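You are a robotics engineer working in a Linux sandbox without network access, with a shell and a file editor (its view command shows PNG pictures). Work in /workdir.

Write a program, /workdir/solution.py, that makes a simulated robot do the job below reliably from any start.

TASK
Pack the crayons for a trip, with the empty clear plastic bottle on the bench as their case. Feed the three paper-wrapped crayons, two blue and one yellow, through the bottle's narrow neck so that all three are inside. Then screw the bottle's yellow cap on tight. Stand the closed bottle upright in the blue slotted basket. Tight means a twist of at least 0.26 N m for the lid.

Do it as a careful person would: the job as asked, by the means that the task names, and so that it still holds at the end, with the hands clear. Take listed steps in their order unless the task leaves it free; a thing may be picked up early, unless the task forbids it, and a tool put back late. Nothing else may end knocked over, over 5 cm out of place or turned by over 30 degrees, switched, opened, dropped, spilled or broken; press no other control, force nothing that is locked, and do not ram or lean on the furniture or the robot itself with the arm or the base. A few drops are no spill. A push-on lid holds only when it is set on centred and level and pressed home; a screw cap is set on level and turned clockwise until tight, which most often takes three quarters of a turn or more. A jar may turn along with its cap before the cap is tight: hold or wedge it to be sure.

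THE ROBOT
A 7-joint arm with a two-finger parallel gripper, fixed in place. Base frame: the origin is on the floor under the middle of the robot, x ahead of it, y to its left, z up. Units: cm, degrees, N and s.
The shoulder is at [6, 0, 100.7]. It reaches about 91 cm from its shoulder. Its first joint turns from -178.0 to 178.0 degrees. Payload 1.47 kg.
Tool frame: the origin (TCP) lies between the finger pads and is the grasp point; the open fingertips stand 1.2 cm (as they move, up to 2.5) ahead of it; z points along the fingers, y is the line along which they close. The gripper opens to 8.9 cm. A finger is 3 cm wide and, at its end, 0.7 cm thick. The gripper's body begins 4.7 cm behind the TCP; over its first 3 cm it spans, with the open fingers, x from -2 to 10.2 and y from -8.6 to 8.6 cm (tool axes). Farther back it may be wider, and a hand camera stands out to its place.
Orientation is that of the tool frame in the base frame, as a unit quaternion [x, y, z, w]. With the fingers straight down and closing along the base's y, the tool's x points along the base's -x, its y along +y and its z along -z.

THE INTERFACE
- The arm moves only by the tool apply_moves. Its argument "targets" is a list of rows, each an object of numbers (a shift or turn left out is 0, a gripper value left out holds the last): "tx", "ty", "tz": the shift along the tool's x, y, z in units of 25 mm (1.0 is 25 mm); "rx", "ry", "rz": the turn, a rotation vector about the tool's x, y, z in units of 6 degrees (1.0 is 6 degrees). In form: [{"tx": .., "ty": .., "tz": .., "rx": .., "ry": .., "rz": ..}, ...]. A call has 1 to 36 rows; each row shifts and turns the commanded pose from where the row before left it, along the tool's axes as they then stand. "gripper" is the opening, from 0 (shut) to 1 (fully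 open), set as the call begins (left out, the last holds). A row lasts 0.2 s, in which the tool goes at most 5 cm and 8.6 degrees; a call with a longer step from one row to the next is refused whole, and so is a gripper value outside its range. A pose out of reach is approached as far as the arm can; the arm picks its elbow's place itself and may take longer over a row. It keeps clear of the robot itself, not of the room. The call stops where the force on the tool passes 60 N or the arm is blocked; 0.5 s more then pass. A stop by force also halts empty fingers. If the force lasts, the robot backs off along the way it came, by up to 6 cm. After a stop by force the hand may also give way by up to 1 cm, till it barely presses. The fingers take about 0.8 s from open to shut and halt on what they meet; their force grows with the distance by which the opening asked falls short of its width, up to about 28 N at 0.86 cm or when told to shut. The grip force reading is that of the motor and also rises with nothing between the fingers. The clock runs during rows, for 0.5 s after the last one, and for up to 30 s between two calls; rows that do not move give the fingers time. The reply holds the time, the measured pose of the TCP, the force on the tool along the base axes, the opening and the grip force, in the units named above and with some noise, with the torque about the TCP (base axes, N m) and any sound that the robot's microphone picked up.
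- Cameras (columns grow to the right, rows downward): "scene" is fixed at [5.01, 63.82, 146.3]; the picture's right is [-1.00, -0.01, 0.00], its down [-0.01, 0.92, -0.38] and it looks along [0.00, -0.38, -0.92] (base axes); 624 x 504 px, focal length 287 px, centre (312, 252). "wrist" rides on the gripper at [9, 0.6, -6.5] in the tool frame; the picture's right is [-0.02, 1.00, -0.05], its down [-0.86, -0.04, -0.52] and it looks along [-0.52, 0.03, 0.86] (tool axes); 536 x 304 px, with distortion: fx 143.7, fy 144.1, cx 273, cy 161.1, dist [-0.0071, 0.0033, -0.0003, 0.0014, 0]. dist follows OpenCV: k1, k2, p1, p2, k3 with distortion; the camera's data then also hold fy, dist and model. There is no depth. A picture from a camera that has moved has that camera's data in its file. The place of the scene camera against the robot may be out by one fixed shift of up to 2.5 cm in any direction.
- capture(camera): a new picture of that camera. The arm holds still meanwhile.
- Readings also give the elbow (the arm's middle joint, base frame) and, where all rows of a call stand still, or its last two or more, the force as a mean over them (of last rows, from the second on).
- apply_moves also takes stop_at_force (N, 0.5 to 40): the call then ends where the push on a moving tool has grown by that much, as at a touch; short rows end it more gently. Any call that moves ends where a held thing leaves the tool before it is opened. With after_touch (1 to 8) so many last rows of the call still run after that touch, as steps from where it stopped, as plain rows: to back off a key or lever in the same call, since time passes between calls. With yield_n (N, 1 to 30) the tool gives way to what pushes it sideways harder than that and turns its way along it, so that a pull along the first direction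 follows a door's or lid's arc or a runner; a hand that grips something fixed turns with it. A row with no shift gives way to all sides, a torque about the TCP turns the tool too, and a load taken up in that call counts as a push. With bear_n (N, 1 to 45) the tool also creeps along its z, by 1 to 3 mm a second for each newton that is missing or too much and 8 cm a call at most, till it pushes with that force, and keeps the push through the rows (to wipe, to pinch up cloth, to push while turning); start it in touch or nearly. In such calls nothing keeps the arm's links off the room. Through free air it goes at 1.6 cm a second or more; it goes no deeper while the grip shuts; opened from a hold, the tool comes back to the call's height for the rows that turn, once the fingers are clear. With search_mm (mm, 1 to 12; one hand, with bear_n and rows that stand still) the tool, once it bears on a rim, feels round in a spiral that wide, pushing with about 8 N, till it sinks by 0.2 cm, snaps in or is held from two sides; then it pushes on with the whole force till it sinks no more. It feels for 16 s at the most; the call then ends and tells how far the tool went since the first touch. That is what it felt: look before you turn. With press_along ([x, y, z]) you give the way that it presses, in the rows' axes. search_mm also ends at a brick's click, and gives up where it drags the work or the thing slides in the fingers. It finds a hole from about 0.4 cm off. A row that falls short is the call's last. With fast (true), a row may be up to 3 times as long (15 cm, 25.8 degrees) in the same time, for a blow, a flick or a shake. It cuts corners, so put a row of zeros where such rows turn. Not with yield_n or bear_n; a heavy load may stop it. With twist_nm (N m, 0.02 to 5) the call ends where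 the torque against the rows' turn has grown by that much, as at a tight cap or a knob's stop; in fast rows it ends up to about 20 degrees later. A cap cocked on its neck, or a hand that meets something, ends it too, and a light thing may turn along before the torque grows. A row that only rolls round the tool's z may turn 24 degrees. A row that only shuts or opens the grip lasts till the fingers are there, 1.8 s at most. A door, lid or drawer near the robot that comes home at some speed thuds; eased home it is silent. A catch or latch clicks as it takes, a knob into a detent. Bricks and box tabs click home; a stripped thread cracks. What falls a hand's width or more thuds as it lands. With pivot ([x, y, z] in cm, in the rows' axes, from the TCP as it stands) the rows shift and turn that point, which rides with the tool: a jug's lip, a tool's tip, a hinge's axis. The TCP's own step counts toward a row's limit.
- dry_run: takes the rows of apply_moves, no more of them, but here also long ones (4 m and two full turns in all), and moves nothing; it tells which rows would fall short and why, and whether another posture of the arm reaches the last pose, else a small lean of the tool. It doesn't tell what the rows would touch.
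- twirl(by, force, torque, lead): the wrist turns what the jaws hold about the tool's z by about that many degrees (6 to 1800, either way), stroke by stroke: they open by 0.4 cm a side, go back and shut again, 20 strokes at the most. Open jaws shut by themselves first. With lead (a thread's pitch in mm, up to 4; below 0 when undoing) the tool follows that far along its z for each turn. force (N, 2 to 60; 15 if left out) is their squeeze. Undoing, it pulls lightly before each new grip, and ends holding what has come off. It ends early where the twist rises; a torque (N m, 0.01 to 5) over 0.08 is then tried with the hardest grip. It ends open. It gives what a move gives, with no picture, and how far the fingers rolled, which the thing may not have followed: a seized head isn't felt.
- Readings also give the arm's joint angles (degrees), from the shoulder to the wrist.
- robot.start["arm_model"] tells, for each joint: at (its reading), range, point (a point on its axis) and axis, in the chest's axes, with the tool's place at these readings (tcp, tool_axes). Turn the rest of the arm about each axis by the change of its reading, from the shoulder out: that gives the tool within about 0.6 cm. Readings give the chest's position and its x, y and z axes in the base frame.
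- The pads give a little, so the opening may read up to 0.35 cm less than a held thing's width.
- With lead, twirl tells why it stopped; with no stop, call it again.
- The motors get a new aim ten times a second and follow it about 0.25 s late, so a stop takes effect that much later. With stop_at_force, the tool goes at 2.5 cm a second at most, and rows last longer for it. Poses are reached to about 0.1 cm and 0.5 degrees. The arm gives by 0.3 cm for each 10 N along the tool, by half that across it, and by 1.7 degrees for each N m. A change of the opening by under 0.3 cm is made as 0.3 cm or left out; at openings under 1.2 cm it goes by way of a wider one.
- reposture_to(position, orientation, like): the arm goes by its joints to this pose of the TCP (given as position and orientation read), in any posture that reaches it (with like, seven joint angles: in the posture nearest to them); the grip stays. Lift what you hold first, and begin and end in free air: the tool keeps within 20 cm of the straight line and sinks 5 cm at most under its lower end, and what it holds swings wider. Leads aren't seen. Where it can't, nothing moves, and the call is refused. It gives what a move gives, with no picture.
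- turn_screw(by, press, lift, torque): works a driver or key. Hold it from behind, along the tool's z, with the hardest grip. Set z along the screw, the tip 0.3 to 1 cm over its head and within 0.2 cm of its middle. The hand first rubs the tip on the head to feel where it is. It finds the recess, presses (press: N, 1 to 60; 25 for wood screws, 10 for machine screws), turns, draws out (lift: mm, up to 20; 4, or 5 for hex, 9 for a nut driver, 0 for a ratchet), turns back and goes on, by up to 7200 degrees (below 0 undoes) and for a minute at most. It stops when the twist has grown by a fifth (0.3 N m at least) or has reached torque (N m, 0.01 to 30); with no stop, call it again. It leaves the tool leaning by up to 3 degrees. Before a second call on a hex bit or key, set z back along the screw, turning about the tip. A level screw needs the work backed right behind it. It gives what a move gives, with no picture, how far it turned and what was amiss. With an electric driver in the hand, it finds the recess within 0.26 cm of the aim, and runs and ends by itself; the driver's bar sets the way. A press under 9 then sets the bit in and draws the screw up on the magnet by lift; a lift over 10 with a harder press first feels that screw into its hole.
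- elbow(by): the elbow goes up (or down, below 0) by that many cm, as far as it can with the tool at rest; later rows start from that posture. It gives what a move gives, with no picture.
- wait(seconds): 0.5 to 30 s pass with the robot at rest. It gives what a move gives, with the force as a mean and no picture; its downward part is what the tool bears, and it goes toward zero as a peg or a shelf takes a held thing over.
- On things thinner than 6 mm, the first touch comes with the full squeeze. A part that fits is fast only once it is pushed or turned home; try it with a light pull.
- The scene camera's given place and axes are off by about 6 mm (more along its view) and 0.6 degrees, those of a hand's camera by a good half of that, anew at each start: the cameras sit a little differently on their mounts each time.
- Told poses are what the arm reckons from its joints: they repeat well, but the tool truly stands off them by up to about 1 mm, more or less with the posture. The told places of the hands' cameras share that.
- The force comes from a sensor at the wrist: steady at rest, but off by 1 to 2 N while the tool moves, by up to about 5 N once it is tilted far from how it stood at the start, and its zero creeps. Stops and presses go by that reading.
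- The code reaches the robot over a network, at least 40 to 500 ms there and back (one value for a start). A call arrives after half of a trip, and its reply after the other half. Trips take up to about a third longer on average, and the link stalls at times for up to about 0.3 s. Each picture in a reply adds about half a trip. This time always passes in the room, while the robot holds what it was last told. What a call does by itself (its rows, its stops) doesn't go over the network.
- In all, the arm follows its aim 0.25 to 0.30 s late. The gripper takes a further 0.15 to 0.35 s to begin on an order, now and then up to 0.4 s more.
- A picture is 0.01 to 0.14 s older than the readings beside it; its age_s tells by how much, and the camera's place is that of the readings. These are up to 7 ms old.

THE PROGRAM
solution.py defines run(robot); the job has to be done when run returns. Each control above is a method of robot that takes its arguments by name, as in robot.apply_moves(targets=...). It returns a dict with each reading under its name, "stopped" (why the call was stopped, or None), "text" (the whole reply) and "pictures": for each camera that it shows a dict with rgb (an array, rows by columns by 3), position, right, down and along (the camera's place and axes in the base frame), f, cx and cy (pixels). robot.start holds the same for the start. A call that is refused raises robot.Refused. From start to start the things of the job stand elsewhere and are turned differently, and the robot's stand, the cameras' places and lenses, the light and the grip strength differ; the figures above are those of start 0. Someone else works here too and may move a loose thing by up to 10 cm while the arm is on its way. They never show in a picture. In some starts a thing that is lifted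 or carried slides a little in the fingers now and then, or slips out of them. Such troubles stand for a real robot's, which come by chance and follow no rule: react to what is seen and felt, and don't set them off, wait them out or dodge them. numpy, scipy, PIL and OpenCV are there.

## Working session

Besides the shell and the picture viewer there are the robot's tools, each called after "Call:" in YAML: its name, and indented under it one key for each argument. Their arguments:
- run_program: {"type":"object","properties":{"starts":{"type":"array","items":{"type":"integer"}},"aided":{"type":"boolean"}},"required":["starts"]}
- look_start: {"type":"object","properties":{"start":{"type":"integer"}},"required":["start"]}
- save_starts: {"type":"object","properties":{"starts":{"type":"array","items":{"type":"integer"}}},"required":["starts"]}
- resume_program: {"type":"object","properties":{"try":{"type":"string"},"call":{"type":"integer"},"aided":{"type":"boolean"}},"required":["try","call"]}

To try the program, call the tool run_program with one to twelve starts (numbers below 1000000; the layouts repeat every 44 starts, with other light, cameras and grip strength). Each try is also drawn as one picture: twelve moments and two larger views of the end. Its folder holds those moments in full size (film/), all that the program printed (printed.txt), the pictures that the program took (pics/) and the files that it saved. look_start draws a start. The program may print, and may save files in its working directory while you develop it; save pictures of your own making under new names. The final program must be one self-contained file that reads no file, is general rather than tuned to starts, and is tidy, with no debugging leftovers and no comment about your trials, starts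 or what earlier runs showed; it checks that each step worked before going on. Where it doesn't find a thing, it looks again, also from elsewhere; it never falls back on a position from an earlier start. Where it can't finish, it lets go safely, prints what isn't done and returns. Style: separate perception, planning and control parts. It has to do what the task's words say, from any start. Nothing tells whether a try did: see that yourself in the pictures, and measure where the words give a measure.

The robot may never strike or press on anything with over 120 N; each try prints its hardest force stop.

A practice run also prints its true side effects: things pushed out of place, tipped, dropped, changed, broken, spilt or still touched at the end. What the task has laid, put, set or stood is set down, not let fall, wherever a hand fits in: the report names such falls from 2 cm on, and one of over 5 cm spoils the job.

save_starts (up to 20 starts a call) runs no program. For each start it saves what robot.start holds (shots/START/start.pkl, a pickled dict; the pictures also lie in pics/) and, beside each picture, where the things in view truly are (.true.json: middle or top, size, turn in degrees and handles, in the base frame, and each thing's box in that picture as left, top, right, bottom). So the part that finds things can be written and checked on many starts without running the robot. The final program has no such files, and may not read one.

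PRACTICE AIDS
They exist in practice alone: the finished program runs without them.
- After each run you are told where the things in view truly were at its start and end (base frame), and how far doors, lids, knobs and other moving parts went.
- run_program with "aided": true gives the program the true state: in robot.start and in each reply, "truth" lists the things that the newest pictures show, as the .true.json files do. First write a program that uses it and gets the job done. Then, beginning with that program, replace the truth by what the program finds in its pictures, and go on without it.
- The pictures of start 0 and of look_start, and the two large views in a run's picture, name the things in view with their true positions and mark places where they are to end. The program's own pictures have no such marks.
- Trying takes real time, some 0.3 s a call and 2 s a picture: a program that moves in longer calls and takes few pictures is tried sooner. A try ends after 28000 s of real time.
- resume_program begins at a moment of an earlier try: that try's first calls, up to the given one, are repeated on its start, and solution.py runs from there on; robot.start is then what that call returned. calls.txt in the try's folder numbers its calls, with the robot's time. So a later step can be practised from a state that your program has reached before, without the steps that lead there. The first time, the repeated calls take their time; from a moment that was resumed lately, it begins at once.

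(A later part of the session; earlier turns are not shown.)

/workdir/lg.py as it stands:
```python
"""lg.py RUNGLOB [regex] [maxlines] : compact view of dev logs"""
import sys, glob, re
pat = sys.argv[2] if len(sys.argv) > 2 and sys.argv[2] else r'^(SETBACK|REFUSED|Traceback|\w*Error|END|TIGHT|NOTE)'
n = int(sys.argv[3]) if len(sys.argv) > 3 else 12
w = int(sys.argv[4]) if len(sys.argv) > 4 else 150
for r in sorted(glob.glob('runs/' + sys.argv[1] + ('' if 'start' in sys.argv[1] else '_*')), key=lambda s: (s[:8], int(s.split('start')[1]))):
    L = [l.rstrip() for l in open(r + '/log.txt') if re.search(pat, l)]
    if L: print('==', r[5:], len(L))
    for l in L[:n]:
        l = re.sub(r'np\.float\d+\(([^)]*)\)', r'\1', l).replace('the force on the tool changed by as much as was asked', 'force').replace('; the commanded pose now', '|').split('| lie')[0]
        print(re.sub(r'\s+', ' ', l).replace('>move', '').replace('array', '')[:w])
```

```bash
cd /workdir && python3 lg.py 027_start0 '^ (4[4-9]|5[0-2]) |^BENCH' 10 150; python3 lg.py 017_start0 '^ (4[4-9]|5[0-2]) |^BENCH' 10 150; python3 lg.py 027_start22 'HELD|left the|^BENCH' 16 170;  python3 lg.py 027_start0 '^(TOP|PRESS|TWIST|TIGHT|BASKET|FLOOR|PLAN stow|END)' 16 170
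```

```text
== 027_start0 14
 44 57.5 follow><genexpr> [14.35 66.33 83. ] F [ 0.5 -0.9 0.2] Mz 0.1 op 3.57
 45 shot 19 pick_crayon>look
 46 59.5 pick_crayon [14.44 66.29 79.88] F [ 0.6 -1. 0.2] Mz 0.1 op 2.97
 47 62.0 pick_crayon>touch_down [14.4 66.29 78.85] F [ 0.7 -1.3 0.7] Mz 0.12 op 2.97 stopped in row 9: force
BENCH 75.94 -0.02
 48 63.0 pick_crayon>rise [14.4 66.29 78.85] F [ 0.5 -1.1 0.3] Mz 0.12 op 2.97
 49 64.6 pick_crayon>take>grip [14.41 66.3 78.86] F [ 0.6 -1.3 0.6] Mz 0.13 op 0.8
 50 shot 20 pick_crayon>take>look HELD crayon [ 0.4 -0.11 3.41] tilt 0
 51 66.7 go_to>withdraw [14.42 66.28 82.91] F [ 0.7 -1.1 -0.1] Mz 0.11 op 0.8
 52 67.9 go_to>withdraw [14.31 63.3 82.84] F [ 0.5 -1.2 -0.2] Mz 0.12 op 0.8
== 017_start0 12
 44 58.3 pick_crayon>go_to>swing [ 13.43 58.55 108.76] F [ 0.7 -1.1 0.2] Mz 0.11 op 3.95 q[100 25 -5 70 -32 90 98]
 45 61.8 pick_crayon>go_to [14.26 66.35 82.92] F [ 0.6 -1.1 0.1] Mz 0.12 op 3.95
 46 shot 19 pick_crayon>look
 47 63.9 pick_crayon [14.37 66.31 79.84] F [ 0.3 -1.1 0. ] Mz 0.12 op 2.97
 48 66.6 pick_crayon>touch_down [14.39 66.32 78.83] F [ 0.8 -1.4 0.7] Mz 0.12 op 2.97 stopped in row 10: force
BENCH 75.95
 49 67.5 pick_crayon>rise [14.38 66.33 78.84] F [ 0.7 -1.3 0.3] Mz 0.13 op 2.97
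 50 69.1 pick_crayon>grip [14.39 66.33 78.95] F [ 0.7 -1.1 0.4] Mz 0.11 op 0.8
 51 shot 20 pick_crayon>look HELD crayon [ 0.37 -0.07 3.5 ] tilt 0
 52 71.4 go_to>withdraw>rise [14.39 66.24 82.86] F [ 0.6 -1.2 -0.3] Mz 0.11 op 0.8
== 027_start22 24
BENCH 76.12 -0.11
 51 shot 20 pick_crayon>take>look HELD crayon [-0.28 -4.24 2.64] tilt 0 HELD crayon [ 0.54 -0.09 3.02] tilt 0
 53 63.3 go_to>withdraw [ 4.13 51.85 92.08] F [ 0.1 0. -0.2] Mz -0.01 op 0.0 stopped in row 4: the held thing left the tool; the commanded pose is now the measured one
BENCH 76.12 0.0
107 shot 42 pick_crayon>take>look HELD crayon [ 0.37 -0.05 3.29] tilt 0 HELD crayon [1.52 3.68 4.09] tilt 4
109 126.7 go_to>withdraw [10.52 51.3 83.04] F [ 0.3 -0.3 0.1] Mz 0.0 op 0.0 stopped in row 6: the held thing left the tool; the commanded pose is now the measured one
BENCH 76.14 0.02
163 shot 64 pick_crayon>take>look HELD crayon [ 0.49 -0.06 3.04] tilt 4
168 shot 65 feed_crayon>sight_bottle>look HELD crayon [ 0.43 -0.06 3.13] tilt 57
170 shot 66 feed_crayon>look HELD crayon [ 0.4 -0.08 3.09] tilt 92
172 shot 67 feed_crayon>look HELD crayon [ 0.43 -0. 3.11] tilt 92
BENCH 76.14 0.0
185 shot 70 pick_crayon>take>look HELD crayon [0.36 0.16 3.28] tilt 0
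187 228.5 go_to>withdraw [ 11.83 49.99 109.05] F [-0.2 0.3 0.3] Mz 0.01 op 0.0 heard: thud | stopped in row 9: the held thing left the tool; the commanded pose is now the
BENCH 76.15 0.01
239 shot 92 pick_crayon>take>look HELD crayon [0.24 0.13 3.18] tilt 9
== 027_start0 16
TOP 0.24
PRESS True [27.8 0.02] None
TWIST 28.0 0.36 False [25.2 0.06] [-0.03 0.06 2.46] None
PRESS True [43.9 0.01] None
TWIST 43.0 0.36 False [12.4 0. ] [-0.34 -0.5 0.08] None
PRESS False [ 6.2 -0.01] stopped in row 4: the held thing left the tool; the commanded pose is now the measured one
TWIST 57.0 0.34 False [6.1 0.02] [-0.28 -0.12 -0.82] None
PRESS False [20.5 0. ] None
TWIST 57.0 0.3 False [20.6 0.04] [ 0.03 -0.05 -1.82] None
PRESS True [57.1 -0.02] None
TWIST 57.0 0.28 True [6.4 0.01] [ 0.12 0.03 -1.55] stopped in row 3: the torque grew by the amount asked; the commanded pose is now the measured one
TIGHT 0.28 57.0
PLAN stow 1.9 -0.94
BASKET None
FLOOR [0.12 0. 0.39]
END [] True 0.28 True
```

```bash
cd /workdir && wc -l src/*.py exp/dev.py && cat src/e_job.py
```

```text
  116 src/a_head.py
  111 src/b1_view.py
  277 src/b2_find.py
  103 src/b3_map.py
   64 src/c1_kin.py
  249 src/c2_plan.py
  137 src/d_arm.py
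  416 src/e_job.py
   43 exp/dev.py
 1516 total
# ======================================================================================
# The job
# ======================================================================================

CRAYON_OPENING, CAP_OPENING, PRESS_OPENING = 3.0, 4.6, 1.3
CRAYON_COLOURS = ["blue", "blue", "yellow"]
STROKES = ((28.0, 0.36), (43.0, 0.36), (57.0, 0.34), (57.0, 0.3), (57.0, 0.28), (57.0, 0.28))
TIGHT = 0.26


@dataclass
class Hold:
    """A thing in the fingers. Its points, and the one that it rests on, are in the tool frame."""
    thing: str
    final: bool
    width: float
    axes: np.ndarray
    foot: np.ndarray
    body: np.ndarray
    colour: str = "yellow"

    @property
    def points(self):
        return np.vstack([hand_points(self.width + 1.0), self.body])


class Job:
    def __init__(self, robot):
        self.arm = Arm(robot)
        self.kinematics = Kinematics(robot.start)
        self.shoulder = self.kinematics.shoulder
        self.planner = Planner(self.kinematics)
        self.scene = self.site = self.hold = None
        self.unpacked = list(CRAYON_COLOURS)
        self.bottle_moves = 0
        self.capped = self.stowed = False
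        self.twist = None

    # ---- Getting about and looking ----

    def plan(self, scene, options, points, what):
        option = self.planner.choose(scene, options, self.arm.posture, points)
        if option is None:
            raise Setback(f"the hand has no clear way to {what}")
        log('PLAN', what, option.cost)
        return option

    def follow(self, *poses, pace=3.0, turn_pace=6.0):
        if not all(self.arm.move(pose, pace, turn_pace) for pose in poses):
            raise Setback("the arm was stopped on its way")

    def go_to(self, option, points):
        """Swings through free air to the option's entry and goes in to its first pose."""
        self.withdraw()
        self.check_hold()
        for pose, posture in self.planner.waypoints(self.scene, self.arm.posture, option, points):
            if not self.arm.swing(pose, posture):
                raise Setback("the arm was stopped on its way")
        self.site = option
        self.follow(option.way_in[1])
        self.follow(option.poses[0], pace=1.5)

    def withdraw(self):
        """Goes up and back out to free air the way the hand came in."""
        arm, site, self.site = self.arm, self.site, None
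        if site is None:
            return
        above = at_height(arm.aim.position, site.poses[0].position[2])
        for place, pace in ((above, 1.0), (site.way_in[1].position, 1.5), (site.way_in[0].position, 3.0)):
            if place[2] > arm.aim.position[2] - 0.5 and np.linalg.norm(place - arm.aim.position) > 0.5:
                goal = Pose(place, arm.aim.axes)
                if not arm.move(goal, pace) and arm.dropped:
                    arm.move(goal, pace)

    def survey(self, shift=0.0):
        self.withdraw()
        if self.hold is None:
            self.arm.grip(FULL_OPENING)
        poses, views = survey_poses(self.shoulder, shift), []
        for pose, posture, reached in zip(poses, *self.kinematics.solve(poses)):
            if reached and self.arm.swing(pose, posture):
                views.append(self.arm.look())
        if self.scene is None:
            self.arm.mount[:] = calibrate_mount(views)
        self.scene = read_scene(views, self.shoulder, self.capped, self.scene and self.scene.bench)
        log('SCENE', self.scene.bench, self.scene.basket and self.scene.basket.foot[:2], 'ring', self.scene.ring, 'cap', self.scene.cap, [(*c.place[:2].round(1).tolist(), round(c.yaw), c.colour[0], round(float(c.score), 2)) for c in self.scene.crayons[:4]])

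    def sight_bottle(self):
        """Measures the neck anew; tells whether it is about where it was thought to be."""
        scene = self.scene
        found = find_necks(self.arm.look(), scene.ring[2], self.capped, scene.ring)
        if not found:
            raise Setback("the bottle isn't where it was")
        shift, scene.ring = flat_distance(found[0].place, scene.ring), found[0].place
        log('RING' if shift < 1.5 else 'NOTE bottle moved', found[0].place, found[0].score, shift)
        return shift < 1.5

    # ---- Taking things up and laying them down ----

    def approach(self, scene, grasps, place_of, opening, what):
        """Brings the hand over a thing for the best grasp, or takes up the bottle if in the way."""
        options = [Option([pose.shifted(HOVER * UP), pose], grasp.cost, grasp)
                   for grasp in grasps for pose in [place_of(grasp)]]
        points = hand_points(opening)
        option = self.planner.choose(scene, options, self.arm.posture, points)
        cost = option.cost if option else 100
        if cost > 14 and scene.bottle and self.bottle_moves < 3:
            freed = self.planner.choose(replace(scene, ring=None), options, self.arm.posture, points)
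            log('NOTE cramped', what, cost, freed and freed.cost)
            if freed and freed.cost < cost - 7:
                return self.pick_bottle()
        if option is None:
            raise Setback(f"the hand has no clear way to {what}")
        log('PLAN', what, option.label, option.cost)
        self.withdraw()
        self.arm.grip(opening)
        self.go_to(option, points)
        return option.label

    def take(self, thing, final, widths, foot, body, colour="yellow"):
        """Shuts the fingers on a thing whose points are given in the base frame."""
        arm, opening = self.arm, self.arm.opening
        arm.grip(0.0)
        if not widths[0] < arm.opening < widths[1]:
            arm.grip(opening)
            raise Setback(f"the fingers missed the {thing}")
        pose = arm.pose
        self.hold = Hold(thing, final, arm.opening, pose.axes, pose.to_tool(foot) * [1, 0, 1],
                         pose.to_tool(body), colour)
        arm.look()  # debug

    def check_hold(self):
        if self.hold and abs(self.arm.opening - self.hold.width) > 0.3:
            raise Setback(f"the {self.hold.thing} slipped")

    def lay_down(self):
        """Sets what is held on a free spot; it stays low on the way if the way is clear."""
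        arm, hold = self.arm, self.hold
        scene = replace(self.scene, ring=None) if hold.thing == "bottle" else self.scene
        spots = free_spots(scene, self.shoulder, arm.pose.position)
        rests = [(Pose.placing(hold.foot, spot + 0.1 * UP, turn("z", yaw) @ hold.axes), cost)
                 for (spot, cost), yaw in product(spots, YAWS[::2])]
        options = [Option([*poses_between(rest.shifted(lift * UP), start, 8), rest], cost + lift / 4)
                   for (rest, cost), lift in product(rests, (0.8, 3.0, 8.0))
                   for start in [Pose(at_height(arm.aim.position, rest.position[2] + lift), arm.aim.axes)]
                   if rest.axes[:, 1] @ arm.aim.axes[:, 1] > -0.1 and arm.aim.to_base(hold.foot)[2] < scene.bench + 9]
        option = self.planner.choose(scene, options, arm.posture, hold.points)
        log('LOW', option and (option.cost, option.poses[0].position))
        if option and (option.cost < 20 or hold.thing == "bottle"):
            self.follow(option.poses[-2], pace=0.6)
            self.site = option
            self.follow(option.poses[0], pace=1.0, turn_pace=5.0)
        else:
            options = [Option([rest.shifted(HOVER * UP), rest], cost) for rest, cost in rests]
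            option = self.plan(scene, options, hold.points, "a free spot")
            self.go_to(option, hold.points)
        arm.touch_down(arm.pose.position[2] - option.poses[-1].position[2] + 0.4, pace=0.25)
        place = arm.pose.to_base(hold.foot)
        if hold.thing == "bottle":
            arm.rise(-0.06)
            self.scene.ring = at_height(place, self.scene.ring[2])
        arm.release(CAP_OPENING)
        self.hold = None
        arm.rise(HOVER)
        if hold.thing == "bottle":
            self.sight_bottle()
        elif hold.thing == "cap":
            scene.cap = best_place(find_caps(arm.look(), scene.bench, place))
        else:
            scene.crayons[:0] = [replace(seen, score=1.0) for seen in find_crayons(arm.look(), scene.bench, place)
                                 if flat_distance(seen.place, place) < 7 and seen.colour == hold.colour][:1]

    def pick_bottle(self):
        """Takes the bottle from above: by its neck to move it aside, or by its cap to stow it."""
        scene, arm = self.scene, self.arm
        outward = bearing(scene.ring - self.shoulder)
        grasps = [CapGrasp(outward, 0.0)]
        if not self.capped:
            grasps += [CapGrasp(outward + yaw, pitch) for yaw, pitch in product((-30, 0, 30), (12.0, 25.0))]
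        level = scene.ring[2] + (-0.3 if self.capped else 0.1)
        grasp = self.approach(replace(scene, ring=None), grasps, lambda grasp: grasp.pose(scene.ring, level + 1.5),
                              CAP_OPENING + 1.0, "the bottle")
        if not self.sight_bottle():
            return
        arm.settle(grasp.pose(scene.ring, level + 2.4))
        if arm.touch_down(2.4, pace=0.3):
            raise Setback("the fingers caught on the bottle")
        foot = at_height(scene.ring, scene.bench)
        body = np.vstack([foot + circle(BOTTLE_RADIUS, 10) + z * UP for z in (0, 4, 8, 12, 16)])
        self.take("bottle", self.capped, (2.2, 3.6), foot, body)
        self.bottle_moves += 1

    # ---- The crayons ----

    def pick_crayon(self):
        scene, arm = self.scene, self.arm
        crayon = next((seen for seen in scene.crayons if seen.colour in self.unpacked), None)
        if crayon is None:
            raise Setback("a crayon isn't to be seen")
        others = [seen for seen in scene.crayons if seen is not crayon]
        grasp = self.approach(replace(scene, crayons=others), CRAYON_GRASPS,
                              lambda grasp: grasp.pose(crayon, scene.bench), CRAYON_OPENING + 0.6, "a crayon")
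        if grasp is None:
            return
        scene.crayons = others
        found = [seen for seen in find_crayons(arm.look(), scene.bench, crayon.place) if agree(seen, crayon)]
        if not found:
            raise Setback("a crayon isn't where it was")
        crayon = replace(found[0], yaw=crayon.yaw + (found[0].yaw - crayon.yaw + 90) % 180 - 90)
        log('CRAYON', crayon.place, crayon.yaw, crayon.score)
        arm.move(grasp.pose(crayon, scene.bench + 0.9), 1.0, gripper=CRAYON_OPENING / FULL_OPENING)
        touched = arm.touch_down(2.0)
        level = arm.pose.to_base(hand_points(CRAYON_OPENING))[:, 2].min()
        log('BENCH', level, level - scene.bench)
        if not touched or abs(level - scene.bench) > 0.6:
            raise Setback("the fingers didn't get down to the bench")
        scene.bench = level
        arm.rise(0.06)
        way = heading(bearing(arm.pose.axes[:, 0]))
        middle = crayon.place + grasp.offset * (way - heading(crayon.yaw + 180 * grasp.flip))
        ends = at_height(middle, level + CRAYON_RADIUS) + np.outer([-0.5, 0.5], CRAYON_LENGTH * way)
        self.take("crayon", grasp.final, (0.5, 1.2), at_height(middle, level), ends, crayon.colour)

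    def feed_crayon(self):
        scene, arm, hold = self.scene, self.arm, self.hold
        tail, lead = hold.body * [1, 0, 1]
        way = (lead - tail) / np.linalg.norm(lead - tail)
        pitch = np.degrees(np.arcsin(way[2]))
        depth = (lead - [FINGER_HALF_WIDTH, 0, FINGER_REACH]) @ way - 0.8

        def poses(yaw):
            return [Pose.placing(lead, scene.mouth + height * UP, hand_axes(yaw, lean))
                    for height, lean in ((5.0, -30.0), (1.5, pitch - 90), (-depth, pitch - 90))]

        option = self.plan(replace(scene, ring=None), [Option(poses(yaw), 0.0, yaw) for yaw in YAWS],
                           hold.points, "the bottle")
        self.go_to(option, hold.points)
        if not self.sight_bottle():
            return
        above, aligned, _ = poses(option.label)
        self.follow(aligned, pace=1.0, turn_pace=5.0)
        self.check_hold()
        arm.look()  # debug
        if arm.touch_down(depth + 1.5, 2.5, 0.3):
            raise Setback("a crayon caught on the neck")
        if not ring_shows(arm.look(), scene.ring):
            raise Setback("the bottle isn't under the crayon")
        arm.grip(2.2)
        self.hold = None
        self.unpacked.remove(hold.colour)
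        arm.look()  # debug
        self.follow(aligned, above, pace=1.0, turn_pace=5.0)

    # ---- The cap ----

    def pick_cap(self):
        scene, arm = self.scene, self.arm
        if scene.cap is None:
            raise Setback("the cap isn't to be seen")
        grasp = self.approach(replace(scene, cap=None), CAP_GRASPS,
                              lambda grasp: grasp.pose(scene.cap, scene.bench), CAP_OPENING, "the cap")
        if grasp is None:
            return
        expected, cap = scene.cap, best_place(find_caps(arm.look(), scene.bench, scene.cap))
        scene.cap = cap
        log('CAP', cap)
        if cap is None or flat_distance(cap, expected) > 1.5:
            log('NOTE cap moved', expected, cap)
            return
        arm.settle(grasp.pose(cap, scene.bench + 1.6))
        arm.touch_down(1.6, pace=0.3)
        foot = at_height(cap, scene.bench)
        self.take("cap", grasp.final, (2.8, 3.6), foot, [foot])
        scene.cap = None

    def set_cap_on(self):
        scene, arm, hold = self.scene, self.arm, self.hold
        yaw = bearing(scene.ring - self.shoulder) + 150
        mouth = scene.mouth

        def pose(ahead, height, lean=0.0):
            edge = mouth + (CAP_BORE + ahead) * heading(yaw) + height * UP
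            return Pose.placing(hold.foot + [CAP_BORE, 0, 0], edge, hand_axes(yaw, -lean))

        option = self.plan(replace(scene, ring=None), [Option([pose(0, 5.5), pose(0, 0)])], hold.points, "the neck")
        self.go_to(option, hold.points)
        if not self.sight_bottle():
            return
        mouth = scene.mouth
        arm.settle(pose(0.5, 0.8))
        self.check_hold()
        arm.tare()
        if not arm.touch_down(1.8, 1.5, 0.12):
            raise Setback("the cap didn't meet the neck")
        self.check_hold()
        mouth[2] = arm.pose.to_base(hold.foot)[2]
        log('RIM', mouth[2] - scene.mouth[2])
        # The fit is too close to aim for: the cap's lowered edge hooks the neck and centres it.
        self.follow(pose(0.5, 0.3), pose(0.55, 0.3, 14), pose(0.55, -0.22, 14), pose(-0.4, -0.22, 14),
                    pose(-0.4, -0.25), pose(0, -0.25), pace=0.15, turn_pace=2.0)
        arm.touch_down(1.0, 2.5, 0.12)
        sunk = mouth[2] - arm.pose.to_base(hold.foot)[2]
        log('SUNK', sunk)
        if not 0.4 < sunk < 1.1:
            raise Setback("the cap didn't sink over the neck")
        self.hold, self.capped = None, True
        for force in (5.0, 8.0, 12.0):
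            arm.press(mouth, force)
            arm.spin(100, 12.0, twist_nm=0.2)
        arm.press(mouth, 2.0)
        log('DOWN', mouth[2] - arm.pose.to_base(hold.foot)[2])
        arm.release(CAP_OPENING)

    def tighten(self):
        """Bears on the cap with the fingertips, so that the bench holds the bottle, and turns it."""
        scene, arm, points = self.scene, self.arm, hand_points(CAP_OPENING)
        yaw = bearing(scene.ring - self.shoulder) + 140

        def pose(height):
            return pinch_pose(scene.mouth + height * UP, yaw, 0.0)

        self.go_to(self.plan(replace(scene, ring=None), [Option([pose(5.0), pose(0.0)])], points, "the cap"), points)
        if not self.sight_bottle():
            return
        arm.grip(PRESS_OPENING)
        arm.settle(pose(1.2))
        arm.tare()
        if not arm.touch_down(1.8):
            raise Setback("the fingers didn't meet the cap")
        log('TOP', arm.pose.position[2] - FINGER_REACH - scene.mouth[2])
        self.twist = 0.0
        for force, twist in STROKES:
            pressed = arm.press(scene.ring, force)
            log('PRESS', pressed, arm.load, arm.reading['stopped'])
            arm.spin(35, 3.0, twist_nm=twist)
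            self.twist = max(self.twist, twist if arm.twisted else arm.load[1])
            log('TWIST', force, twist, arm.twisted, arm.load, arm.pose.position - scene.mouth, arm.reading['stopped'])
            if arm.twisted:
                break
        log('TIGHT', self.twist, force)
        arm.press(scene.ring, 2.0)
        arm.rise(1.0, 0.3)

    def stow(self):
        scene, arm, hold = self.scene, self.arm, self.hold
        if scene.basket is None:
            raise Setback("the basket isn't to be seen")
        around = replace(scene, ring=None, basket=None)
        option = self.planner.choose_path(around, stow_paths(scene, self.shoulder, arm.aim, hold.foot), arm.posture, hold.points)
        if option is None:
            raise Setback("the bottle has no clear way to the basket")
        lifted, over, inside = option.label
        log('PLAN stow', option.cost, over.axes[2, 2])
        self.follow(arm.aim.shifted(2.0 * UP), pace=0.6)
        self.follow(lifted, pace=2.0)
        self.site = None
        arm.look()  # debug
        self.follow(over, pace=2.0)
        basket = find_basket([arm.look()], scene.bench, scene.basket.foot)
        log('BASKET', basket and (basket.foot - scene.basket.foot, basket.heights))
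        self.site = Option([inside.shifted(1.5 * UP)], way_in=[over, inside.shifted(1.5 * UP)])
        self.follow(inside, pace=1.5)
        if not arm.touch_down(3.0):
            raise Setback("the bottle didn't meet the basket's floor")
        self.check_hold()
        arm.rise(-0.06)
        arm.look()  # debug
        scene.ring = arm.pose.to_base(hold.foot) + (scene.ring[2] - scene.bench) * UP
        log('FLOOR', arm.pose.to_base(hold.foot) - scene.basket.foot)
        arm.release(CAP_OPENING + 1.5)
        self.hold = None
        arm.rise(3.2)
        self.stowed = self.sight_bottle()

    # ---- The whole ----

    def next_step(self):
        hold = self.hold
        if hold and not hold.final:
            return self.lay_down
        if hold and hold.thing == "bottle":
            return self.stow
        if self.scene.ring is None:
            raise Setback("the bottle isn't to be seen")
        if hold:
            return self.feed_crayon if hold.thing == "crayon" else self.set_cap_on
        if self.unpacked:
            return self.pick_crayon
        if self.capped:
            return self.tighten if self.twist is None else self.pick_bottle
        well_placed = 34 < flat_distance(self.scene.ring, self.shoulder) < 53
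        return self.pick_cap if well_placed or self.bottle_moves > 1 else self.pick_bottle

    def do(self):
        self.survey()
        setbacks = 0
        for _ in range(30):
            if self.stowed:
                break
            try:
                self.next_step()()
            except Setback as setback:
                log('SETBACK', setback, '|', self.arm.reading['stopped'])
                self.arm.look()  # debug
                setbacks += 1
                if setbacks > 3:
                    break
                if self.hold and self.arm.opening < 0.4:
                    self.hold = None
                self.survey((-1) ** setbacks * 6.0)
        self.withdraw()
        log('END', self.unpacked, self.capped, self.twist, self.stowed)


def run(robot):
    Job(robot).do()
```

```bash
cd /workdir && cat src/a_head.py src/d_arm.py
```

```text
"""Pack three crayons into a bottle, screw its cap on tight and stand it in the blue basket.

The program has four parts: perception (pictures to places), planning (places to poses),
control (poses to robot calls) and the job, which joins them and checks every step.
Units are cm, degrees, N and N m; places are in the base frame unless said otherwise.
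"""
from copy import copy
from dataclasses import dataclass, replace
from functools import cached_property
from itertools import compress, product

import cv2
import numpy as np
from scipy import ndimage, optimize
from scipy.spatial.transform import Rotation

# Usual sizes of the things; their places and the heights that matter are measured.
BENCH_HEIGHT = 76.0
CRAYON_LENGTH, CRAYON_RADIUS = 9.2, 0.4
CAP_RADIUS, CAP_BORE, CAP_HEIGHT = 1.58, 1.4, 1.3
BOTTLE_RADIUS, BOTTLE_HEIGHT = 3.2, 21.3
RING_RADIUS, RING_DEPTH = 1.45, 1.34
BASKET_FOOT_RADIUS, BASKET_RIM_RADIUS, BASKET_HEIGHT = 7.0, 10.35, 21.0

# The hand.
FULL_OPENING = 8.9
FINGER_REACH, FINGER_HALF_WIDTH = 2.5, 1.5
FINGER_EDGES = [  # An open finger's outline as the camera sees it; y counts from the pad.
    ((-1.37, 0.0, -1.8), (-1.37, 0.0, 0.5)), ((-0.8, 0.0, 1.12), (0.8, 0.0, 1.12)),
    ((1.5, 0.3, 1.18), (1.5, 0.6, 1.18)), ((1.5, 0.79, -0.1), (1.5, 0.79, 0.9)),
    ((0.81, 1.41, -2.0), (0.81, 1.41, -0.7))]

FOREARM_RADIUS, COLUMN_RADIUS = 7.5, 7.0
STAND_POLE, STAND_RADIUS = np.array([-10.0, 17.7, 0.0]), 32.0

SEARCH_REACH = 14.0
SURE = 0.68
UP = np.array([0.0, 0.0, 1.0])


# ======================================================================================
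# Geometry
# ======================================================================================

def turn(axis, degrees):
    return Rotation.from_euler(axis, degrees, degrees=True).as_matrix()


def heading(degrees):
    angle = np.radians(degrees)
    return np.stack([np.cos(angle), np.sin(angle), 0 * angle], -1)


def bearing(vector):
    return float(np.degrees(np.arctan2(vector[1], vector[0])))


def flat_distance(a, b):
    return np.linalg.norm(np.asarray(a)[..., :2] - np.asarray(b)[..., :2], axis=-1)


def at_height(point, z):
    return np.array([point[0], point[1], z])


def hand_axes(yaw, pitch=0.0):
    """Fingers down with the camera toward yaw; pitch swings the fingers to the camera's side."""
    return turn("z", yaw) @ np.diag([1.0, -1.0, -1.0]) @ turn("y", pitch)


@dataclass(frozen=True)
class Pose:
    position: np.ndarray
    axes: np.ndarray

    def shifted(self, shift):
        return Pose(self.position + shift, self.axes)

    def to_base(self, points):
        return self.position + np.asarray(points) @ self.axes.T

    def to_tool(self, points):
        return (np.asarray(points) - self.position) @ self.axes

    @staticmethod
    def placing(tool_point, place, axes):
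        """The pose with these axes that brings a point of the tool frame to a place."""
        return Pose(place - axes @ tool_point, axes)


def circle(radius, count=32):
    angles = np.linspace(0, 2 * np.pi, count, endpoint=False)
    return radius * np.column_stack([np.cos(angles), np.sin(angles), np.zeros(count)])


def square(half, step):
    """A level grid of offsets around the origin; x runs along its first index."""
    steps = np.arange(-round(half / step), round(half / step) + 1) * step
    return np.stack(np.meshgrid(steps, steps, [0.0], indexing="ij"), -1)[:, :, 0]


def finger_reach(opening):
    return float(np.interp(opening, [3.0, 4.5, 6.5, FULL_OPENING], [FINGER_REACH, 2.4, 2.05, 1.25]))


def gripper_boxes(opening):
    """The fingers, their knuckles and the palm as (x, y, z) ranges in the tool frame."""
    inner, tip = opening / 2, finger_reach(opening)
    finger = np.array([[(-1.5, 1.5), (inner, inner + 0.8), (tip - 1.2, tip)],
                       [(-1.5, 1.5), (inner, inner + 1.4), (tip - 4.5, tip - 1.2)],
                       [(-1.2, 1.2), (0.9 * inner, inner + 3.4), (-4.0, tip - 4.2)],
                       [(-0.7, 0.7), (0.6 * inner, 0.8 * inner + 5.5), (-6.8, -4.0)]])
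    palm = [(-2.0, 2.0), (-5.3, 5.3), (-8.0, -4.7)]
    return np.array([*finger, *np.sort(finger * [[1], [-1], [1]]), palm])


# ======================================================================================
# Control
# ======================================================================================

ROW_UNITS = np.array([2.5, 2.5, 2.5, 6.0, 6.0, 6.0])


class Setback(Exception):
    """A step didn't work."""


class Arm:
    """The robot's calls, in terms of poses in the base frame."""

    def __init__(self, robot):
        self.robot, self.reading = robot, robot.start
        self.aim = self.pose
        self.mount, self.zero = np.zeros(6), np.zeros(2)

    @property
    def pose(self):
        return Pose(np.array(self.reading["position"]),
                    Rotation.from_quat(self.reading["orientation"]).as_matrix())

    @property
    def posture(self):
        return np.array(self.reading["joint angles"])

    @property
    def opening(self):
        return self.reading["opening"]

    @property
    def load(self):
        """The upward force on the tool and the torque against a clockwise turn."""
        return np.array([self.reading["ft_force"][2], self.reading["moment"][2]]) - self.zero

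    @property
    def dropped(self):
        return "left the tool" in (self.reading["stopped"] or "")

    @property
    def twisted(self):
        return "torque" in (self.reading["stopped"] or "") or "twist" in (self.reading["stopped"] or "")

    def look(self):
        picture = self.robot.capture(camera="wrist")["pictures"]["wrist"]
        return View(picture, self.pose, self.opening, self.mount)

    def grip(self, width):
        self.reading = self.robot.apply_moves(targets=[{"tz": 0.0}], gripper=width / FULL_OPENING)

    def release(self, width):
        """Lets go gently, and then opens to this width."""
        self.grip(self.opening + 0.4)
        self.grip(width)

    def rest(self):
        self.reading = self.robot.wait(seconds=0.5)
        return self.load

    def tare(self):
        self.zero = self.zero + np.mean([self.rest(), self.rest()], 0)

    def swing(self, pose, posture):
        """Goes by the joints, through free air."""
        try:
            self.reading = self.robot.reposture_to(
                position=pose.position.tolist(), like=posture.tolist(),
                orientation=Rotation.from_matrix(pose.axes).as_quat().tolist())
        except self.robot.Refused:
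            return False
        self.aim = self.pose if self.reading["stopped"] else pose
        return not self.reading["stopped"]

    def _run(self, steps, goal, **options):
        """Sends steps (cm and degrees, in the tool's axes); tells whether nothing stopped them."""
        rows = [dict(zip(("tx", "ty", "tz", "rx", "ry", "rz"), (step / ROW_UNITS).tolist()))
                for step in steps]
        for first in range(0, len(rows), 36):
            self.reading = self.robot.apply_moves(targets=rows[first:first + 36], **options)
            if self.reading["stopped"] or "out of reach" in self.reading["text"]:
                self.aim = self.pose
                return False
        self.aim = goal
        return True

    def move(self, goal, pace=3.0, turn_pace=6.0, **options):
        """Goes straight, at these cm and degrees a row; tells whether nothing stopped it."""
        shift = goal.position - self.aim.position
        twist = Rotation.from_matrix(self.aim.axes.T @ goal.axes).as_rotvec(degrees=True)
        count = int(max(np.linalg.norm(shift) / pace, np.linalg.norm(twist) / turn_pace) + 0.999)
        steps = [np.r_[shift @ pose.axes, twist] / count
                 for pose in poses_between(self.aim, goal, count + 1)[:-1]]
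        return self._run(steps, goal, **options)

    def spin(self, degrees, pace, **options):
        """Rolls the hand round its own axis, clockwise as seen from behind."""
        count = int(abs(degrees) / pace) + 1
        return self._run([np.array([0, 0, 0, 0, 0, degrees / count])] * count,
                         Pose(self.aim.position, self.aim.axes @ turn("z", degrees)), **options)

    def settle(self, goal):
        """Goes a short way and takes out what the arm is off by."""
        self.move(goal, pace=1.0, turn_pace=4.0)
        pose = self.pose
        self.move(Pose(self.aim.position + goal.position - pose.position,
                       goal.axes @ pose.axes.T @ self.aim.axes))

    def rise(self, height, pace=1.0):
        return self.move(self.aim.shifted(height * UP), pace)

    def touch_down(self, depth, force=2.5, pace=0.15):
        """Sinks gently by at most this much; tells whether it met something."""
        self.move(self.aim.shifted(-depth * UP), pace, stop_at_force=force)
        return bool(self.reading["stopped"])

    def press(self, place, force):
        """Bears down with this force, aiming off for the arm's sag to stay upright over the place."""
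        for _ in range(10):
            pose, now = self.pose, self.load[0]
            goal = float(np.clip(force, now - 20, now + min(max(now, 6), 14)))
            upright = Pose(at_height(place, pose.position[2]), hand_axes(bearing(pose.axes[:, 0])))
            sag = self.aim.position - pose.position
            bend = Rotation.from_matrix(self.aim.axes @ pose.axes.T).as_rotvec() * [1, 1, 0]
            if now > 5:
                sag, bend = sag * goal / now, bend * goal / now
            else:
                sag = sag - 0.05 * (goal - now) * UP
            aim = Pose(upright.position + sag, Rotation.from_rotvec(bend).as_matrix() @ upright.axes)
            if not self.move(aim, 0.3, 1.5):
                return False
            if goal == force and abs(self.load[0] - force) < 1.2:
                return True
        return False
```

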